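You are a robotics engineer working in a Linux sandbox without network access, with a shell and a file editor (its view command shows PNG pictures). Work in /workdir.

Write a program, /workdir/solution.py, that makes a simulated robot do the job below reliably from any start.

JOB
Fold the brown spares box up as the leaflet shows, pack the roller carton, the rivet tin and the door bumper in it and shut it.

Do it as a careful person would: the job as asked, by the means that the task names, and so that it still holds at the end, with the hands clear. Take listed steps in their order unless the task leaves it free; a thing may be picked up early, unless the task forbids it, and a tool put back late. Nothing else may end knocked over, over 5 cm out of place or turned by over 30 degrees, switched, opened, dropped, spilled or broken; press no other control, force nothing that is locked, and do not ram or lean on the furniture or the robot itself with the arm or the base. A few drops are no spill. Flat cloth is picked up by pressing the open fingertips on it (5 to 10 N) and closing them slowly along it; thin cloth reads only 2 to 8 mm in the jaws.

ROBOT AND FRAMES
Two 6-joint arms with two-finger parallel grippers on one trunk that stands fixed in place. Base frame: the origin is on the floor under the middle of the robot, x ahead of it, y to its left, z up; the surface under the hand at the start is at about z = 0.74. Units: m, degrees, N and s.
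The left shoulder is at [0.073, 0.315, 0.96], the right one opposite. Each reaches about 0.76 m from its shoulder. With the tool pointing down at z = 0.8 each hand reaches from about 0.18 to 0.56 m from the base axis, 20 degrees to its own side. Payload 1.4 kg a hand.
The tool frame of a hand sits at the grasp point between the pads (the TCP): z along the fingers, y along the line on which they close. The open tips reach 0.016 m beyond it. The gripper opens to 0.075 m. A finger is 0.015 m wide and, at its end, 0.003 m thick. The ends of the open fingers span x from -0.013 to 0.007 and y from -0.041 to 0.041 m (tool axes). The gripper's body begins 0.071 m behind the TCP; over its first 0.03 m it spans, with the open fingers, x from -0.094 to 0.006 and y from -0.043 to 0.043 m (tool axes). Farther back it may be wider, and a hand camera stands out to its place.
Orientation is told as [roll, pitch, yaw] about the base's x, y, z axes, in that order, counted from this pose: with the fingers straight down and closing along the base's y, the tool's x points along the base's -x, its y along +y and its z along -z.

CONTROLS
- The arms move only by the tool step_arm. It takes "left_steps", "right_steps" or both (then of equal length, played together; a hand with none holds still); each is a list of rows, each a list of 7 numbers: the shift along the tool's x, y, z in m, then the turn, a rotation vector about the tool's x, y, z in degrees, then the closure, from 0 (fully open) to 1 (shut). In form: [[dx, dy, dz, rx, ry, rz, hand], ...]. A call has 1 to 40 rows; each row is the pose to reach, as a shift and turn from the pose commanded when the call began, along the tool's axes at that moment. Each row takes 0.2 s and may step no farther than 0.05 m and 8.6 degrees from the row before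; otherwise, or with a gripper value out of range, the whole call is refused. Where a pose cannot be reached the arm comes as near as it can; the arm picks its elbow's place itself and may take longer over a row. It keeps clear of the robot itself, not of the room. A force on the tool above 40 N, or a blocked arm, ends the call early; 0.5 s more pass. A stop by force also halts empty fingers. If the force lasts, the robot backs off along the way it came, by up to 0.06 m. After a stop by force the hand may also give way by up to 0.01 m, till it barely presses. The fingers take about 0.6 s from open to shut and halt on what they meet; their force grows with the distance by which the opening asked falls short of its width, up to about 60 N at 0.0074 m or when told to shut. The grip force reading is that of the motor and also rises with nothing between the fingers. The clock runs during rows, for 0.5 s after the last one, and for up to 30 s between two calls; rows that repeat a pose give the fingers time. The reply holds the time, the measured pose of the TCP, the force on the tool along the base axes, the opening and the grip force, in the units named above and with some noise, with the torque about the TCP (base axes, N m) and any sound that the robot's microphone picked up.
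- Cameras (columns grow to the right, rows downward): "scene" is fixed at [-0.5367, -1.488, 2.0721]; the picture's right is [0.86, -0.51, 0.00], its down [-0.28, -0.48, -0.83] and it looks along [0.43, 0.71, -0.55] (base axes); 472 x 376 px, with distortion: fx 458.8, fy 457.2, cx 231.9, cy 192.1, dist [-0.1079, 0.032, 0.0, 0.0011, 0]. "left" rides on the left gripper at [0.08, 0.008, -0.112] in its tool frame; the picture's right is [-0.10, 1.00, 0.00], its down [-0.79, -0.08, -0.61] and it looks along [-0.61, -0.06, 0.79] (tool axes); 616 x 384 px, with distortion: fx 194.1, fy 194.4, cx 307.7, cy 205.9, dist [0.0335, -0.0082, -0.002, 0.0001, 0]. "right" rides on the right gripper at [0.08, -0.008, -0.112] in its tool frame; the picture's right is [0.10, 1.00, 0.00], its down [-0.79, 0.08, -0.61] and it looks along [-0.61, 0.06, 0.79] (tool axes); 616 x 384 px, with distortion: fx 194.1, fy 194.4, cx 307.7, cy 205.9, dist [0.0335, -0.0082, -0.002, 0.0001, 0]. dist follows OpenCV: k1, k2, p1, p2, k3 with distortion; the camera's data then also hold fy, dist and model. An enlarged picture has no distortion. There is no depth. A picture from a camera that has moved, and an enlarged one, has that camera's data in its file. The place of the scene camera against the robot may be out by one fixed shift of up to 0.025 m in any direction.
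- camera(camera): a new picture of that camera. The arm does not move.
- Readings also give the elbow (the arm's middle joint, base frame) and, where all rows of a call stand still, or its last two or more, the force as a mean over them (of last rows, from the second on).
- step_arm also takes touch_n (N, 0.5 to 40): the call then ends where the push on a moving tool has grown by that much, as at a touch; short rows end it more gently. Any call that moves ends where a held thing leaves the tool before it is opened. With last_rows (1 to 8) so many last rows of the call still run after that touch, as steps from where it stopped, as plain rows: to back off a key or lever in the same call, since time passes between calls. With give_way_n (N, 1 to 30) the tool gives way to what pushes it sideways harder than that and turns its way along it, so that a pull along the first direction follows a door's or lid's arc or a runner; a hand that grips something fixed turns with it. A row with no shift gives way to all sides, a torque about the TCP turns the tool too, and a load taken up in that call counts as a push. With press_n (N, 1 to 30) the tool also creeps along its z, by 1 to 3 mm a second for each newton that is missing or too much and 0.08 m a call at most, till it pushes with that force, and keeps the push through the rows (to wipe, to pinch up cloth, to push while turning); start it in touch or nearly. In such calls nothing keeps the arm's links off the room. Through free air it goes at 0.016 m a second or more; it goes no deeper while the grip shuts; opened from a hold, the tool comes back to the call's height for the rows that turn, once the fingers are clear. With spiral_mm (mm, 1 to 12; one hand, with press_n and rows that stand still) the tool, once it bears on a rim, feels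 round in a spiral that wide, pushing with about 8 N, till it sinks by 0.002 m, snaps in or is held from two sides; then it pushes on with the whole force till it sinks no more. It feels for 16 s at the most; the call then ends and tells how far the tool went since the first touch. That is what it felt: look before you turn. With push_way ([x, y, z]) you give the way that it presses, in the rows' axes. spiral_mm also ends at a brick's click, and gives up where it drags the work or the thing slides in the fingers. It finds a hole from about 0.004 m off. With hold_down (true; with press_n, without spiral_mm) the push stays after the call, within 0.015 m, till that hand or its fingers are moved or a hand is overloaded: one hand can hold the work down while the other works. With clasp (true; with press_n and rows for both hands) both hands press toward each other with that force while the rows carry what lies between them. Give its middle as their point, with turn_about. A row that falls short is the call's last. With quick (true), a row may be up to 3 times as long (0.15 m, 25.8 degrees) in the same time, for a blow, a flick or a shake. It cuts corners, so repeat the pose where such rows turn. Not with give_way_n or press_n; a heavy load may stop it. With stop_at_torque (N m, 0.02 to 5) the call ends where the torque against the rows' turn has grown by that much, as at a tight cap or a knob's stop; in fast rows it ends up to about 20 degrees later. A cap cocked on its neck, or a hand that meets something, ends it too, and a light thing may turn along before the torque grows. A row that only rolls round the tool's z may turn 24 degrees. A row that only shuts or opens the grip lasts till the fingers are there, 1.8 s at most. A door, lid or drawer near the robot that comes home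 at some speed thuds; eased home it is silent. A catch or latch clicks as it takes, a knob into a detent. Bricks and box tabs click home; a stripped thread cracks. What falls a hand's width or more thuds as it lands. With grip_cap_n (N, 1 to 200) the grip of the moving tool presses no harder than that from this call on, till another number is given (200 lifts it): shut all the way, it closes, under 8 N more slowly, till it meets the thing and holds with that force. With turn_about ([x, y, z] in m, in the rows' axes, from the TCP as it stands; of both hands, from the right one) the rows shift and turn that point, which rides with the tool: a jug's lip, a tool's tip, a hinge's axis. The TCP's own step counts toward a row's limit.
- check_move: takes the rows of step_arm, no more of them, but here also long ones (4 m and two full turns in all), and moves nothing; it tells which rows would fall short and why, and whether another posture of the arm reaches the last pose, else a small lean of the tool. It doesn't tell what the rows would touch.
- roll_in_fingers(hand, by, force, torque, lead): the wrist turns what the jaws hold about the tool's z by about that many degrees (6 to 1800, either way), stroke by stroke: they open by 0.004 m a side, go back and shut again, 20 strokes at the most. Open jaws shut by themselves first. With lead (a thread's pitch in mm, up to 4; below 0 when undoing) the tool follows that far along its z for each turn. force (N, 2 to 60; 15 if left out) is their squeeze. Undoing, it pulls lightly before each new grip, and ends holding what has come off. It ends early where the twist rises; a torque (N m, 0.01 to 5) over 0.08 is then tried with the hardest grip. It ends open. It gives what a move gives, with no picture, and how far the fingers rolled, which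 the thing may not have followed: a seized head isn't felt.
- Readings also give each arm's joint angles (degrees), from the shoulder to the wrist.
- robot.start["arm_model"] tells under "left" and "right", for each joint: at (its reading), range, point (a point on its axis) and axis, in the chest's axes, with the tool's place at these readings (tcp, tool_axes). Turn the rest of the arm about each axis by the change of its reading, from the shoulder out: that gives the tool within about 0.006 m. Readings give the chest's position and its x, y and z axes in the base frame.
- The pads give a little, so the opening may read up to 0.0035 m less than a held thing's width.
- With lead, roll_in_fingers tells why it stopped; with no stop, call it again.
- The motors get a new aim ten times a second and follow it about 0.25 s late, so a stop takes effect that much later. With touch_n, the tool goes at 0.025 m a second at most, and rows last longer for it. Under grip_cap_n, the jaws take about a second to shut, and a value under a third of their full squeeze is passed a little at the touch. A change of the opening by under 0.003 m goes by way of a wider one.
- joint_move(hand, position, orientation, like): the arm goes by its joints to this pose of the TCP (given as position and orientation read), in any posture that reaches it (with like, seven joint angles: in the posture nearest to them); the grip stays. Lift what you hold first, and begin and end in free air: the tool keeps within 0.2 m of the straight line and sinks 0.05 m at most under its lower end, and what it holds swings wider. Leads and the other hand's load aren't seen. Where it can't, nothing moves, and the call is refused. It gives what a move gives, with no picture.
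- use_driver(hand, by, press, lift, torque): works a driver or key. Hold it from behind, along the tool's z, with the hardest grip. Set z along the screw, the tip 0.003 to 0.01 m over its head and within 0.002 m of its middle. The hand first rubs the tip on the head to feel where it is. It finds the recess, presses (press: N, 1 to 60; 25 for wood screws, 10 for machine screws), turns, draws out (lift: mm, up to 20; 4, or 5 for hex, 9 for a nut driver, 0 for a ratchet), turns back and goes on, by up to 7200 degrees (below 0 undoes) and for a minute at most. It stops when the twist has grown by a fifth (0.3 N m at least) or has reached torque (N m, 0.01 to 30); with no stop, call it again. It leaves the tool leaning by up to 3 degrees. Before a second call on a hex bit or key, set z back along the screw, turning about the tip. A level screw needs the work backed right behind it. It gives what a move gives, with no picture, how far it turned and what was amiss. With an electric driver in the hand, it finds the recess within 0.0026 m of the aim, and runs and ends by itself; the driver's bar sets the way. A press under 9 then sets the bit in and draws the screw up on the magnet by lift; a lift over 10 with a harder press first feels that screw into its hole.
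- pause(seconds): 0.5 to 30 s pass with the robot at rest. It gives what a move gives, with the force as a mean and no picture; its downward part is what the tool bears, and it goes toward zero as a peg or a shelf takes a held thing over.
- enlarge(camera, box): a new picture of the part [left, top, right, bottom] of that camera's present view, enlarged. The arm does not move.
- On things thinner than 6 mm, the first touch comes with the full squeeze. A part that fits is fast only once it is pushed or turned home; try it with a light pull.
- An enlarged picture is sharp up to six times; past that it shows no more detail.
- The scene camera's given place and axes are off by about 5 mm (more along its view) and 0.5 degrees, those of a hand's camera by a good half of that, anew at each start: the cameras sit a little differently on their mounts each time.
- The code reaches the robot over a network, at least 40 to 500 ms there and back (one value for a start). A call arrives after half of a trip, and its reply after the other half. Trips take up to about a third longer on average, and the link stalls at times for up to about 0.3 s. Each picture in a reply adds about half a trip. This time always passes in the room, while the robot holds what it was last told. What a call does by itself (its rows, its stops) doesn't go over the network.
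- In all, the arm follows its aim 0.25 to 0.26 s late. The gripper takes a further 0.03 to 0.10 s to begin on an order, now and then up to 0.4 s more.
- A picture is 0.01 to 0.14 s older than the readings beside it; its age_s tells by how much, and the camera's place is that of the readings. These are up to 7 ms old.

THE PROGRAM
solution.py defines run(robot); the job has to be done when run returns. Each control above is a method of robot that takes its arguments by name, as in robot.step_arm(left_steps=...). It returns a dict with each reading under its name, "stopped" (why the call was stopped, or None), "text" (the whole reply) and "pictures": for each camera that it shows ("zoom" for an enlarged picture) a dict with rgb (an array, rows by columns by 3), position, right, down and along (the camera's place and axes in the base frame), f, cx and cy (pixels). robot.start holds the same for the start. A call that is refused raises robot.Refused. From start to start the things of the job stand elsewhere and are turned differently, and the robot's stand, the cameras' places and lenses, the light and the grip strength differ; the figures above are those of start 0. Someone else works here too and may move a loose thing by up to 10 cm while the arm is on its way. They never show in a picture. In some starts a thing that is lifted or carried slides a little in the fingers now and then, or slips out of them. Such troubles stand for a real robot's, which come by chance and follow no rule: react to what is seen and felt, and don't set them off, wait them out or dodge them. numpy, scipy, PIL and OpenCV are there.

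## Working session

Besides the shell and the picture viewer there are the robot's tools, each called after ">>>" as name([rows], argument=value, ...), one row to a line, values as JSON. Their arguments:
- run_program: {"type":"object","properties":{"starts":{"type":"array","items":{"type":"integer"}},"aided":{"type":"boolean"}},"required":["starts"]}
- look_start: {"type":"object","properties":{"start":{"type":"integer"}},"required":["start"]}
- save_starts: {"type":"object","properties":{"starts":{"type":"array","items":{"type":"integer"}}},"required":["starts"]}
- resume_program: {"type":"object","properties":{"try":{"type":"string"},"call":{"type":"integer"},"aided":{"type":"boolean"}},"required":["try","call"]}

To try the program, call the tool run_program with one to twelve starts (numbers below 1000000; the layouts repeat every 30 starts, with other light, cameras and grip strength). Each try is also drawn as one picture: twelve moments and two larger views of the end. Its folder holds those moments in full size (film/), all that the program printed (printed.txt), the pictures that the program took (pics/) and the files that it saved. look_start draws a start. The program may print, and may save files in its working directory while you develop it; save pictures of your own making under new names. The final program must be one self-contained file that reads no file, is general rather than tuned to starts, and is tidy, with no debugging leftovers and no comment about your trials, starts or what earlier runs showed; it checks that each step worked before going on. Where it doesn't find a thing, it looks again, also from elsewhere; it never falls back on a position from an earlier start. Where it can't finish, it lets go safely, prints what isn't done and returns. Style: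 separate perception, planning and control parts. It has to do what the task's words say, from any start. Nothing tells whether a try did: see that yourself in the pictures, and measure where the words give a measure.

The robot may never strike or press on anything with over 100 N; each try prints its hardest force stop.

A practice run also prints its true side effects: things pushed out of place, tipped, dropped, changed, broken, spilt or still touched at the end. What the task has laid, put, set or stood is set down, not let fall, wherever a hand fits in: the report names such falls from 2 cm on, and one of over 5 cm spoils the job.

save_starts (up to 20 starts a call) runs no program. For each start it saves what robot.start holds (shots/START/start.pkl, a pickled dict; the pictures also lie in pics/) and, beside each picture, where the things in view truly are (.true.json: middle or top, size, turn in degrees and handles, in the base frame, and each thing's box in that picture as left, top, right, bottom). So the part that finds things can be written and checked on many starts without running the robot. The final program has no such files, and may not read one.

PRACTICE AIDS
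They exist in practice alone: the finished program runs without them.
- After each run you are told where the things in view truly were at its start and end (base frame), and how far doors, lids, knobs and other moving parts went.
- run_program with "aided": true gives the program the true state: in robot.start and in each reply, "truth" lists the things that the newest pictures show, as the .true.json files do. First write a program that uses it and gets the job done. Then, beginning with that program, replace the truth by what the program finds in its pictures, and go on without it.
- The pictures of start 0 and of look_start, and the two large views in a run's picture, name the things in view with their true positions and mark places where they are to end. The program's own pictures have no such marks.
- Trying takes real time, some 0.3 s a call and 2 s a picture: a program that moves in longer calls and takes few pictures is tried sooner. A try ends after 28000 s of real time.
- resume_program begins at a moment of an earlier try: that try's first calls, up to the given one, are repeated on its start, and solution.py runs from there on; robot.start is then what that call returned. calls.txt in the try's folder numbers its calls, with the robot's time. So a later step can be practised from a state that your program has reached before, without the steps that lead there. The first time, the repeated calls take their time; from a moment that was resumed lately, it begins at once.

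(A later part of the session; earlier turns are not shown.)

```bash
cd /workdir && ls src && wc -l src/*
```

```text
__pycache__
a_geometry.py
b_arm.py
c_things.py
c_vision.py
c_world.py
d_moves.py
d_plan.py
e_control.py
f_task.py
      0 src/__pycache__
    172 src/a_geometry.py
    137 src/b_arm.py
    155 src/c_things.py
    172 src/c_vision.py
    358 src/c_world.py
    380 src/d_moves.py
    174 src/d_plan.py
    289 src/e_control.py
    452 src/f_task.py
   2289 totalwc: src/__pycache__: Is a directory
```

```bash
cd /workdir && cat src/d_moves.py
```

```text
from d_plan import *  # build: drop

# ======================================================================================
# Planning: the moves. Each is a list of phases in the box's frame, and begins with a phase
# of one step in free air. Places are in mm here.
# ======================================================================================

TIP_CORNERS = mm(*[(x, y, 0) for x in (6, -5) for y in (-2, 2)])
WIDTH = {"inner": 49.7, "side": 52.5, "flap": 45.0, "wing": 45.0}


def tip_at(place, turn):
    """The tool's pose with the fingertips over a place and about as low as it."""
    return pose(mm(*place) - turn @ TIP - Z * 0.7 * (TIP_CORNERS @ turn[2]).min(), turn)


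def touch_down(at, opening, weight):
    """Steps that land softly on at(0), coming from at(height), and then bear down."""
    return [Step(at(12), opening, speed=0.08), Step(at(6), opening, speed=0.03),
            Step(at(0), opening, speed=0.016), Step(at(0), opening, -3 * Z, 0.016),
            Step(at(0), opening, -weight * Z, 0.04)]


def hold(spot, weight, turn):
    """Bear down on a panel that lies flat."""
    def at(height):
        return tip_at((*spot, BOARD / MM + height), turn)

    return [[Step(at(70))], touch_down(at, 0.0, weight)]


def pinch(crease, top, along, turn):
    """Lift a flat edge: one finger stands inside the crease, the other one draws the edge up."""
    panel, width = PANELS[crease], WIDTH[crease.strip("+-")]
    inset = 11 if crease == "inner" else 14
    stand = panel.pivot / MM + np.abs(panel.axis) * along - panel.outward * inset + Z * 1.4
    wide, weight = (inset + width + 9) * MM, -20 * Z

    def at(angle, opening=None, height=0):
        span = panel.outward * (inset + width * cos(angle)) + Z * (width * sin(angle) - BOARD / MM)
        span = unit(span) * opening / MM if opening else span
        slope = heading([span @ panel.outward, span[2]])
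        return tip_at(stand + span / 2 + Z * height, rot(panel.axis * slope) @ turn)

    lift = touch_down(lambda height: at(0, wide, height), wide, 20) + [Step(at(0), 0, weight, 0.03, dwell=0.8)]
    lift += [Step(at(angle), 0, weight, 0.05, {crease: angle}) for angle in np.linspace(0, top, 8)[1:]]
    leave = [Step(at(top, wide), wide, weight, 0.03, dwell=0.2), Step(at(top, wide, 2), wide, speed=0.08),
             Step(at(top, wide, 20), wide), Step(at(0.3 * top, wide, 50), wide)]
    return [[Step(at(0, wide, 30), wide)], lift[:-1] + [lift[-1].held_for(2)], leave]


def rest_angle(top):
    """The angle to which a crease springs back after it was held at this one."""
    return 0.63 * (top - 10)


def push_over(crease, start, top, along, force, turn):
    """Fold a panel whose edge is off the table with the shut fingers, and ease it back."""
    panel, width = PANELS[crease], WIDTH[crease.strip("+-")]
    hinge = panel.pivot / MM + np.abs(panel.axis) * along
    finger = heading([-turn[:, 2] @ panel.outward, -turn[2, 2]]) + 10

    def spoke(angle):
        return panel.outward * cos(angle) + Z * sin(angle)

    def at(angle, back=0, up=0):
        face = max(angle, finger)
        place = hinge + width * spoke(angle) - 12 * spoke(face) - 4.4 * spoke(face + 90)
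        return tip_at(np.maximum(place, [-np.inf, -np.inf, 0.5]) + panel.outward * back + Z * up, turn)

    def push(angle):
        return (np.interp(angle - start, [0, 25], [0, force]) * spoke(angle + 90)
                - np.interp(angle - finger, [-70, -45, -15, 30], [6, 3.5, 1.5, 0]) * spoke(angle))

    rest = max(start, rest_angle(top))
    over = [Step(at(start, 16, 8)), Step(at(start, 16), speed=0.02), Step(at(start), 0, push(start), 0.03)]
    over += [Step(at(angle), 0, push(angle), 0.06, {crease: angle})
             for angle in np.linspace(start, top, int(abs(top - start) / 8) + 2)[1:]]
    back = [Step(at(angle), 0, push(angle) * share, 0.08, {crease: angle})
            for angle, share in np.linspace((top, 1), (rest, 0), 7)[1:]]
    return [[Step(at(start, 16, 35))], over,
            back + [Step(at(rest, 10, up), angles={crease: rest}) for up in (0, 45)]]


def ear_name(side, end):
    return ("front" if end > 0 else "back") + " ear" + "+-"[side < 0]


def on_ear(side, end, wall, ear, up=0):
    """The place at which an ear is gripped, and the angles of the two creases that carry it."""
    name = ear_name(side, end)
    angles = {name: ear, PANELS[name].parent: wall}
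    return apply(fold(angles)[name], mm(side * (119 + up), end * 114, 1.4)) / MM, angles


def twist_ear(side, end, wall, start, top, slack, turn):
    """Take an ear between the fingers and swing it in. The hand begins turned ahead by the slack."""
    def step(wall, ear, opening, up=0):
        place, angles = on_ear(side, end, wall, ear, up)
        turned = rot(Y * side * 10) @ rot(Z * side * end * max(ear, slack)) @ turn
        return Step(tip_at(place, turned), opening * MM, speed=0.08, angles=angles)

    rest = rest_angle(top) - 2
    swing = [step(np.interp(ear - start, [0, 20], [wall, 80]), ear, 1.5 + 0.6 * max(0, slack - ear))
             for ear in np.linspace(start, top, int(abs(top - start) / 7) + 2)]
    back = [step(80, ear, 1.5) for ear in np.linspace(top, rest, 6)]
    return [[step(wall, start, 45, 50)], [step(wall, start, 45)] + swing + [swing[-1].held_for(5)],
            back + [step(wall, rest, 30).held_for(0.2), step(wall, rest, 30, 50)]]


def bear_on_ear(side, wall, ear, lean_x):
    """Grip a back ear and press it on the floor, which stands its side wall upright."""
    def step(wall, opening, up=0, weight=0, speed=0.08):
        place, angles = on_ear(side, -1, wall, ear)
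        turn = rot(Y * side * (86 - wall)) @ attitude(side * (90 - ear), lean_x)
        return Step(tip_at(place + Z * up, turn), opening * MM, -weight * Z, speed, angles)

    return [[step(wall, 30, 50)],
            [step(wall, 30), step(wall, 0).held_for(0.6), step(92, 0, 0, 5, 0.03), step(92, 0, 0, 14, 0.05)],
            [step(92, 0, 0, 2, 0.1), step(92, 30), step(92, 30, 5)], [step(92, 30, 60)]]


# ---- Strokes across the front and back creases. A row holds the place (y, z) of one fingertip,
# the hand's lean towards +y, its opening and the force (y, z) that it exerts. Strokes run
# along the panels, so their clearances are reckoned as if the box were flat.

FLAT = dict.fromkeys(CREASES, 0.0)
RIDGE = np.array([77.9, 54])  # the front wall's upper outer edge


def stroke(rows, finger, leans_x=(0, 0), parts=4, speed=0.05):
    """Steps from the first row on. The finger is 1 for the one towards +y, else -1."""
    rows, steps = np.vstack([np.linspace(a, b, parts + 1)[1:] for a, b in zip(rows, rows[1:])] or rows), []
    for lean_x, (y, z, lean, opening, *push) in zip(np.linspace(*leans_x, len(rows)), rows):
        turn = attitude(0, lean_x, lean)
        place = mm(0, y, z) - turn @ (TIP + Y * finger * opening * MM / 2)
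        steps.append(Step(pose(place, turn), opening * MM, (0, *push), speed, FLAT))
    return steps


def outside(panel, distance, **angles):
    """The place (y, z) on a panel's outer face at this distance from its crease."""
    flat = PANELS[panel].pivot * Y + PANELS[panel].outward * distance * MM
    return apply(fold(angles)[panel], flat)[1:] / MM


def on_inner(front, top, inner, distance):
    place = outside("inner", distance, front=front, top=top, inner=inner)
    return place + [2 * max(0, sin(front + top + inner)), 0]


def roll_front(angles):
    """Raise the front wall, roll the inner wall over it and lever its tabs into their slots."""
    now = np.array([angles["front"], angles["top"], angles["inner"]])

    def on(front, top, inner, distance):
        return on_inner(*np.maximum((front, top, inner), now), distance)

    def leaning_on(top, distance, lean, heel, push):
        place, slope = on(91, top, 26, distance), np.maximum((91, top, 26), now).sum()
        return (*place, lean, (heel - place[0]) / cos(lean), push - 5 * max(sin(slope), 0), 5 * cos(slope))

    def astride(top, inner, *push):
        place = on(91, top, inner, 33)
        span = np.array([77.3 - place[0], place[1] - 25])
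        return (*place, heading(span), np.hypot(*span), *push)

    def levering(top, inner, lean, *push):
        place = outside("inner", 32, front=90, top=top, inner=inner)
        return (*place, -lean, (RIDGE - place) @ [cos(lean), sin(lean)], *push)

    def squeezing(steps):
        return [Step(step.tool, 0, step.push, step.speed, FLAT) for step in steps]

    upright = [(*on(70, 15, 15, 31), 25, 36, -2, -2), (*on(82, 16, 15, 31), 22, 36, -2, -1),
               leaning_on(28, 32, 15, 90, 0), leaning_on(42, 32, 13, 90, -0.5)]
    if now[0] < 20:
        edge = outside("inner", 50, **angles)
        y, z = edge[0] - 2, max(2.5, edge[1] - 10)
        entry = [(y + 13, z + 34, 42, 0, 0, 0), (y + 13, z + 6, 42, 0, 0, 0),
                 (y + 13, z, 42, 0, 0, 0), (y, z, 42, 0, -4.5, 0)]
        rising = [(*on(10, 12, 14, 46), 42, 0, -4.5, 1), (*on(30, 15, 15, 44), 38, 0, -3, 0.5),
                  (*on(55, 15, 15, 43), 30, 36, -2, 0)]
    else:
        y, z = on(0, 0, 0, 31)
        entry = [(y + 25, z + 35, 30, 20, 0, 0), (y + 15, z + 8, 30, 20, 0, 0), (y, z, 30, 20, -1, 0)]
        rising = []
    over = [leaning_on(66, 33, 15, 92, -1.5), leaning_on(86, 33, 20, 87, -2.5),
            astride(90, 28, -3.5, -4), astride(90, 44, -3, -5), astride(90, 48, -2, -6)]
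    leaning = [levering(90, 60, 0, -1, -6), levering(90, 66, 10, 0, -6), levering(90, 68, 21, 0.5, -7)]
    home = squeezing(stroke([leaning[-1], levering(72, 107, 22, 1, -8)], -1, (-5, -5)))
    seated = (67.5, 20, -4, 10.4, 0, -8)
    home += [home[-1].held_for(0.6)] + squeezing(stroke([levering(72, 107, 22, 1, -8), seated], -1, (-5, -5), 8))
    return [stroke(entry[:1], -1),
            stroke(entry[:2], -1, parts=1, speed=0.1) + stroke(entry[1:], -1, parts=1, speed=0.025)
            + stroke(entry[-1:] + rising + upright, -1),
            stroke(upright[-1:] + over, -1, (0, 8)), 
            stroke(over[-1:] + leaning[:1], -1, (8, -5)) + squeezing(stroke(leaning, -1, (-5, -5))),
            home,
            stroke([(66, 20, -4, 13.4, 0, -8), (52, 24, 0, 42, 0, 0), (52, 90, 0, 42, 0, 0)], -1, (-5, -5))]


def lift_by_flap(angles):
    """Grip the lid's flap and swing the lid up with it, so that the back wall leaves the table."""
    def step(back, opening=0, distance=16):
        back = max(back, angles["back"])
        lid = max(min(back, 7), angles["lid"])
        flap = angles["flap"] - np.interp(back, [20, 55], [0, 22])
        turn = rot(X * (90 - back - lid - flap)) @ attitude(0, -10 - back / 4)
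        place = mm(-40, *outside("flap", distance, back=back, lid=lid, flap=flap))
        return Step(pose(place - turn @ (TIP - Y * BOARD / 2), turn), opening * MM)

    up = [step(back) for back in range(5, 56, 5)]
    return [[step(0, 30, 70)], [step(0, 30), step(0).held_for(0.8)] + up + [up[-1].held_for(5)],
            up[:4:-1] + [step(28), step(26, 30).held_for(0.4), step(26, 30, 70)]]


def on_lid(back, lid, distance, lean, opening, force=None):
    """A row that pushes the lid from behind, somewhat downward so that the box does not tip."""
    force = force or min(200 / distance, np.interp(lid, [7, 12], [1.7, 9]))
    slope = back + lid
    return (*outside("lid", distance, back=back, lid=lid), lean, opening,
            force * (sin(slope) + 0.35 * cos(slope)), force * (cos(slope) - 0.35 * sin(slope)))


def raise_back(angles):
    """Push the lid from behind until the back wall is upright, and ease it back."""
    y, z = outside("lid", 70, **angles)
    up = [(y - 80, z - 5, -62, 0, 0, 0), (y, z, -62, 0, 0, 0), on_lid(50, 4, 70, -60, 0),
          on_lid(70, 4, 70, -50, 0), on_lid(90, 6, 70, -45, 0), on_lid(90, 12, 70, -45, 0),
          on_lid(90, 30, 70, -40, 0)]
    y, z = outside("lid", 70, back=47, lid=12)
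    down = [up[-1], on_lid(70, 20, 70, -45, 0, 1), (y, z, -50, 0, 0, 0), (y - 25, z, -50, 0, 0, 0)]
    push = stroke(up, 1, (-8, -8), speed=0.07)
    return [stroke(up[:1], 1, (-8, -8)), push + [push[-1].held_for(6)], stroke(down, 1, (-8, -8), speed=0.07)]


def close_lid(angles):
    """The moves of the hand at the front and the hand at the back; their phases match step by step.

    The hand at the back swings the lid down. The other one backs up the front wall, and then
    tucks the flap in behind it.
    """
    def astride(lid, *push, gap=0):
        place = outside("lid", 42, back=90, lid=lid)
        span = place - [-78 - gap, 42]
        return (*place, -heading(span), np.hypot(*span), *push)

    def on_flap(lid, flap, force):
        y, z = outside("flap", 24, back=90, lid=lid, flap=flap)
        return y + 2, z, 45, 0, force * cos(lid + flap), -force * sin(lid + flap) - 0.5

    def swung(back, lid, *rest):
        return on_lid(max(back, angles["back"]), np.clip(angles["lid"], lid, 60), *rest)

    y, z = outside("lid", 48, **angles)
    slope = angles["back"] + angles["lid"]
    behind = [(y - 25 * sin(slope), z + 3 - 25 * min(cos(slope), 0), -55, 0, 0, 0), (y, z, -55, 0, 0, 0)]
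    swing = [swung(70, 20, 47, -48, 15, 1.6), swung(90, 30, 45, -45, 45), swung(90, 50, 43, -42, 50),
             astride(66, 1.5, -4.5, gap=3)]
    tuck = [on_flap(68, 85, 2.2), on_flap(68, 106, 3.6), on_flap(76, 106, 3.6), on_flap(81, 103, 3.4)]
    y, z = tuck[-1][:2]
    front = [[(125, 80, 45, 0, 0, 0)], [(95, 43, 45, 0, 0, 0), (80, 43, 45, 0, 0, 0)],
             [(80, 43, 45, 0, -0.9 * row[4], 0) for row in swing],
             [(125, 55, 50, 0, 0, 0), (120, 115, 50, 0, 0, 0)],
             [on_flap(68, angles["flap"], 0)] + tuck,
             [(y + 15, z + 4, 45, 0, 0, 0), (y + 15, z + 40, 30, 0, 0, 0), (45, z + 40, 25, 0, 0, 0)],
             [(47, 64, 25, 0, 0, -1), (48, 56, 25, 0, 0, -2), (48, 55, 25, 0, -1, -5)],
             [(48, 55, 25, 0, 0, -5)] * 2, [(48, 57, 25, 0, 0, 0), (60, 130, 25, 0, 0, 0)]]
    back = [behind[:1], behind[1:] * 2, swing, [astride(66, 1, -4.5, gap=3)] * 2,
            [astride(66, 1, -4.5, gap=3), astride(66, 2.2, -4), astride(66, 3.6, -3),
             astride(75, 3.6, -3), astride(81, 3.4, -3)],
            [astride(81, 1.5, -4.5)] * 3, [astride(86, 2, -4), astride(88, 2, -4), astride(88, 3.5, -4)],
            [astride(88, 0, 0), (-70, 120, -25, 60, 0, 0)], [(-70, 120, -25, 60, 0, 0)] * 2]
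    return [[stroke(phases[0], finger, (-8, -8))]
            + [stroke(a[-1:] + b, finger, (-8, -8), 5, 0.07) for a, b in zip(phases, phases[1:])]
            for phases, finger in ((front, -1), (back, 1))]


# ---- Carrying things

def grasps(thing):
    """Poses of the tool in a thing's frame, each with the width gripped and how unsure it is."""
    if thing.is_round:
        ways = itertools.product([0], (0, -15, -28, -38, -45), range(0, 360, 15))
    else:
        ways = [*itertools.product([0], (0, -15, 15, -30), (0, 180)),
                *itertools.product([0], (0, -15, -30), (90, 270) * bool(thing.size[0] < 63 * MM)),
                *itertools.product((10, -10, 18, -18), (0, -20), (0, 180))]
    for roll, tilt, azimuth in ways:
        turn = rot(Z * azimuth) @ attitude(0, tilt, roll)
        middle = Z * (thing.size[2] / 2 + 2 * MM)
        width = thing.size[1 - azimuth // 90 % 2]
        unsure = (0.2 * abs(tilt) + 1.5 * abs(roll)) * MM + 0.3 * (width - thing.size[1])
        yield pose(middle - turn @ mm(-3, 0, 8), turn), width, unsure


def carry(world, thing, goal, grasp, width):
    """Take a thing to the goal, no higher above the table than it has to be."""
    def step(frame, height, opening, speed=0.1, **rest):
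        return Step(inverse(world.box) @ pose(Z * height * MM) @ frame @ grasp, opening, speed=speed, **rest)

    def clear(frame, height):
        frame = pose(Z * height * MM) @ frame
        balls = np.vstack([thing.balls(frame), hand_balls(frame @ grasp, width)])
        return min([gap_to_box(world.box, world.angles, balls)]
                   + [other.gaps(balls).min() for other in world.others(thing)]) > 12 * MM

    count = int(np.linalg.norm((goal - thing.frame)[:3, 3]) / 0.03) + 5
    frames = [blend(thing.frame, goal, share) for share in np.linspace(0, 1, count)]
    heights = [next((height for height in (14, 40, 75) if clear(frame, height)), 90) for frame in frames]
    heights = [max(heights[max(k - 1, 0):k + 2]) for k in range(count)]
    wide, ajar = min(width + 26 * MM, FULL_OPENING), min(width + 10 * MM, FULL_OPENING)
    return [[step(thing.frame, max(heights[0], 55), FULL_OPENING)],
            [step(thing.frame, 25, wide), step(thing.frame, 0, wide, 0.04, dwell=0.2),
             step(thing.frame, 0, 0, dwell=1)],
            [step(thing.frame, 8, 0, 0.04)] + [step(*place, 0) for place in zip(frames, heights)],
            [step(goal, 14, 0, 0.06), step(goal, 0, 0, 0.016), step(goal, 0, 0, 0.016, push=-1.5 * Z, dwell=0.4)],
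            [step(goal, 0, 0), step(goal, 0, ajar, dwell=0.6), step(goal, 30, ajar, 0.06), step(goal, 80, ajar)]]


def plan_carry(world, hand, thing, goals, like=None):
    """A roomy way to take a thing to one of the goals. A grasp like the given pose is preferred."""
    def room(tool, opening):
        rooms = Posture.at(world, hand, Step(tool, opening)).rooms(touching=True, handled=thing)
        return min(*rooms.values(), 20 * MM)

    takings, options = [], []
    for grasp, width, unsure in grasps(thing):
        taking = room(thing.frame @ grasp, min(width + 26 * MM, FULL_OPENING))
        unsure += 0 if like is None else 0.1 * MM * difference(like, thing.frame @ grasp)[1]
        takings += [(taking - unsure, grasp, width)] * bool(taking > 0)
    for merit, grasp, width in sorted(takings, key=lambda option: -option[0])[:16]:
        for rank, goal in enumerate(goals):
            leaving = room(goal @ grasp, width + 10 * MM)
            options += [(merit + leaving - 2 * MM * rank / len(goals), goal, grasp, width)] * bool(leaving > 0)
    options.sort(key=lambda option: -option[0])
    job = Job(hand, lambda option: carry(world, thing, *option[1:]), options[:20], thing)
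    return choose_moves(world, job, wanted=3 * MM)[0]


WORK_ZONE = mm([(-178, -335, 0), (178, 140, 50)], [(-100, 0, 0), (100, 196, 50)], [(-25, -400, 0), (55, 240, 50)])


def work_zone_gaps(start, goal, balls):
    """To all that the box sweeps on its way to the goal, and to the room for folding it there."""
    swept = [(blend(start, goal, share), block) for share in np.linspace(0, 1, 5) for block in PANEL_BLOCKS]
    flat = balls * [1, 1, 0, 1] + [0, 0, TABLE_Z, 0]
    return np.min([gaps_to_block(carried(inverse(frame), flat), block)
                   for frame, block in swept + [(goal, block) for block in WORK_ZONE]], 0)


def from_left_arm(frame):
    return np.linalg.norm(frame[:2, 3] - ARM_BASE["left"][:2])


def parking_places(world, thing, workplace):
    """Places for a thing near the left hand and out of the way, the roomiest first."""
    room = world.room
    frames = [pose([x, y, TABLE_Z], rot(Z * yaw)) for x in np.arange(0.27, 0.62, 0.015)
              for y in np.arange(0.1, 0.45, 0.015) for yaw in (0, 90)]
    balls = np.array([thing.balls(frame) for frame in frames])
    flat = balls.reshape(-1, 4)
    gaps = [work_zone_gaps(world.box, workplace, flat), room.gaps(flat) - 50 * MM,
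            np.minimum(flat[:, 0] - room.near, room.left - flat[:, 1]) - 5 * MM]
    gaps += [other.gaps(flat) - 15 * MM for other in world.others(thing)]
    reach = np.array([from_left_arm(frame) for frame in frames])
    merits = np.minimum(np.min(gaps, 0).reshape(balls.shape[:2]).min(1), 30 * MM) - 0.6 * (reach - 0.36) ** 2 - (reach > 0.53)
    return [frames[k] @ pose(rotation=rot(Z * yaw)) for k in np.argsort(-merits)[:3]
            for yaw in (range(0, 360, 60) if thing.is_round else (0, 180))]


def handover_places(world):
    """A place on the flat blank that both hands reach."""
    spot = np.clip(apply(inverse(world.box), [0.35, 0, 0]), mm(-50, -220, 2.8), mm(50, 130, 2.8))
    return [world.box @ pose(spot, rot(Z * yaw)) for yaw in (0, 180, 45, 225, 90, 270)]


def packing_places(world, thing):
    return [world.box @ pose(thing.slot, rot(Z * yaw)) for yaw in range(0, 360, 15 if thing.is_round else 180)]
```

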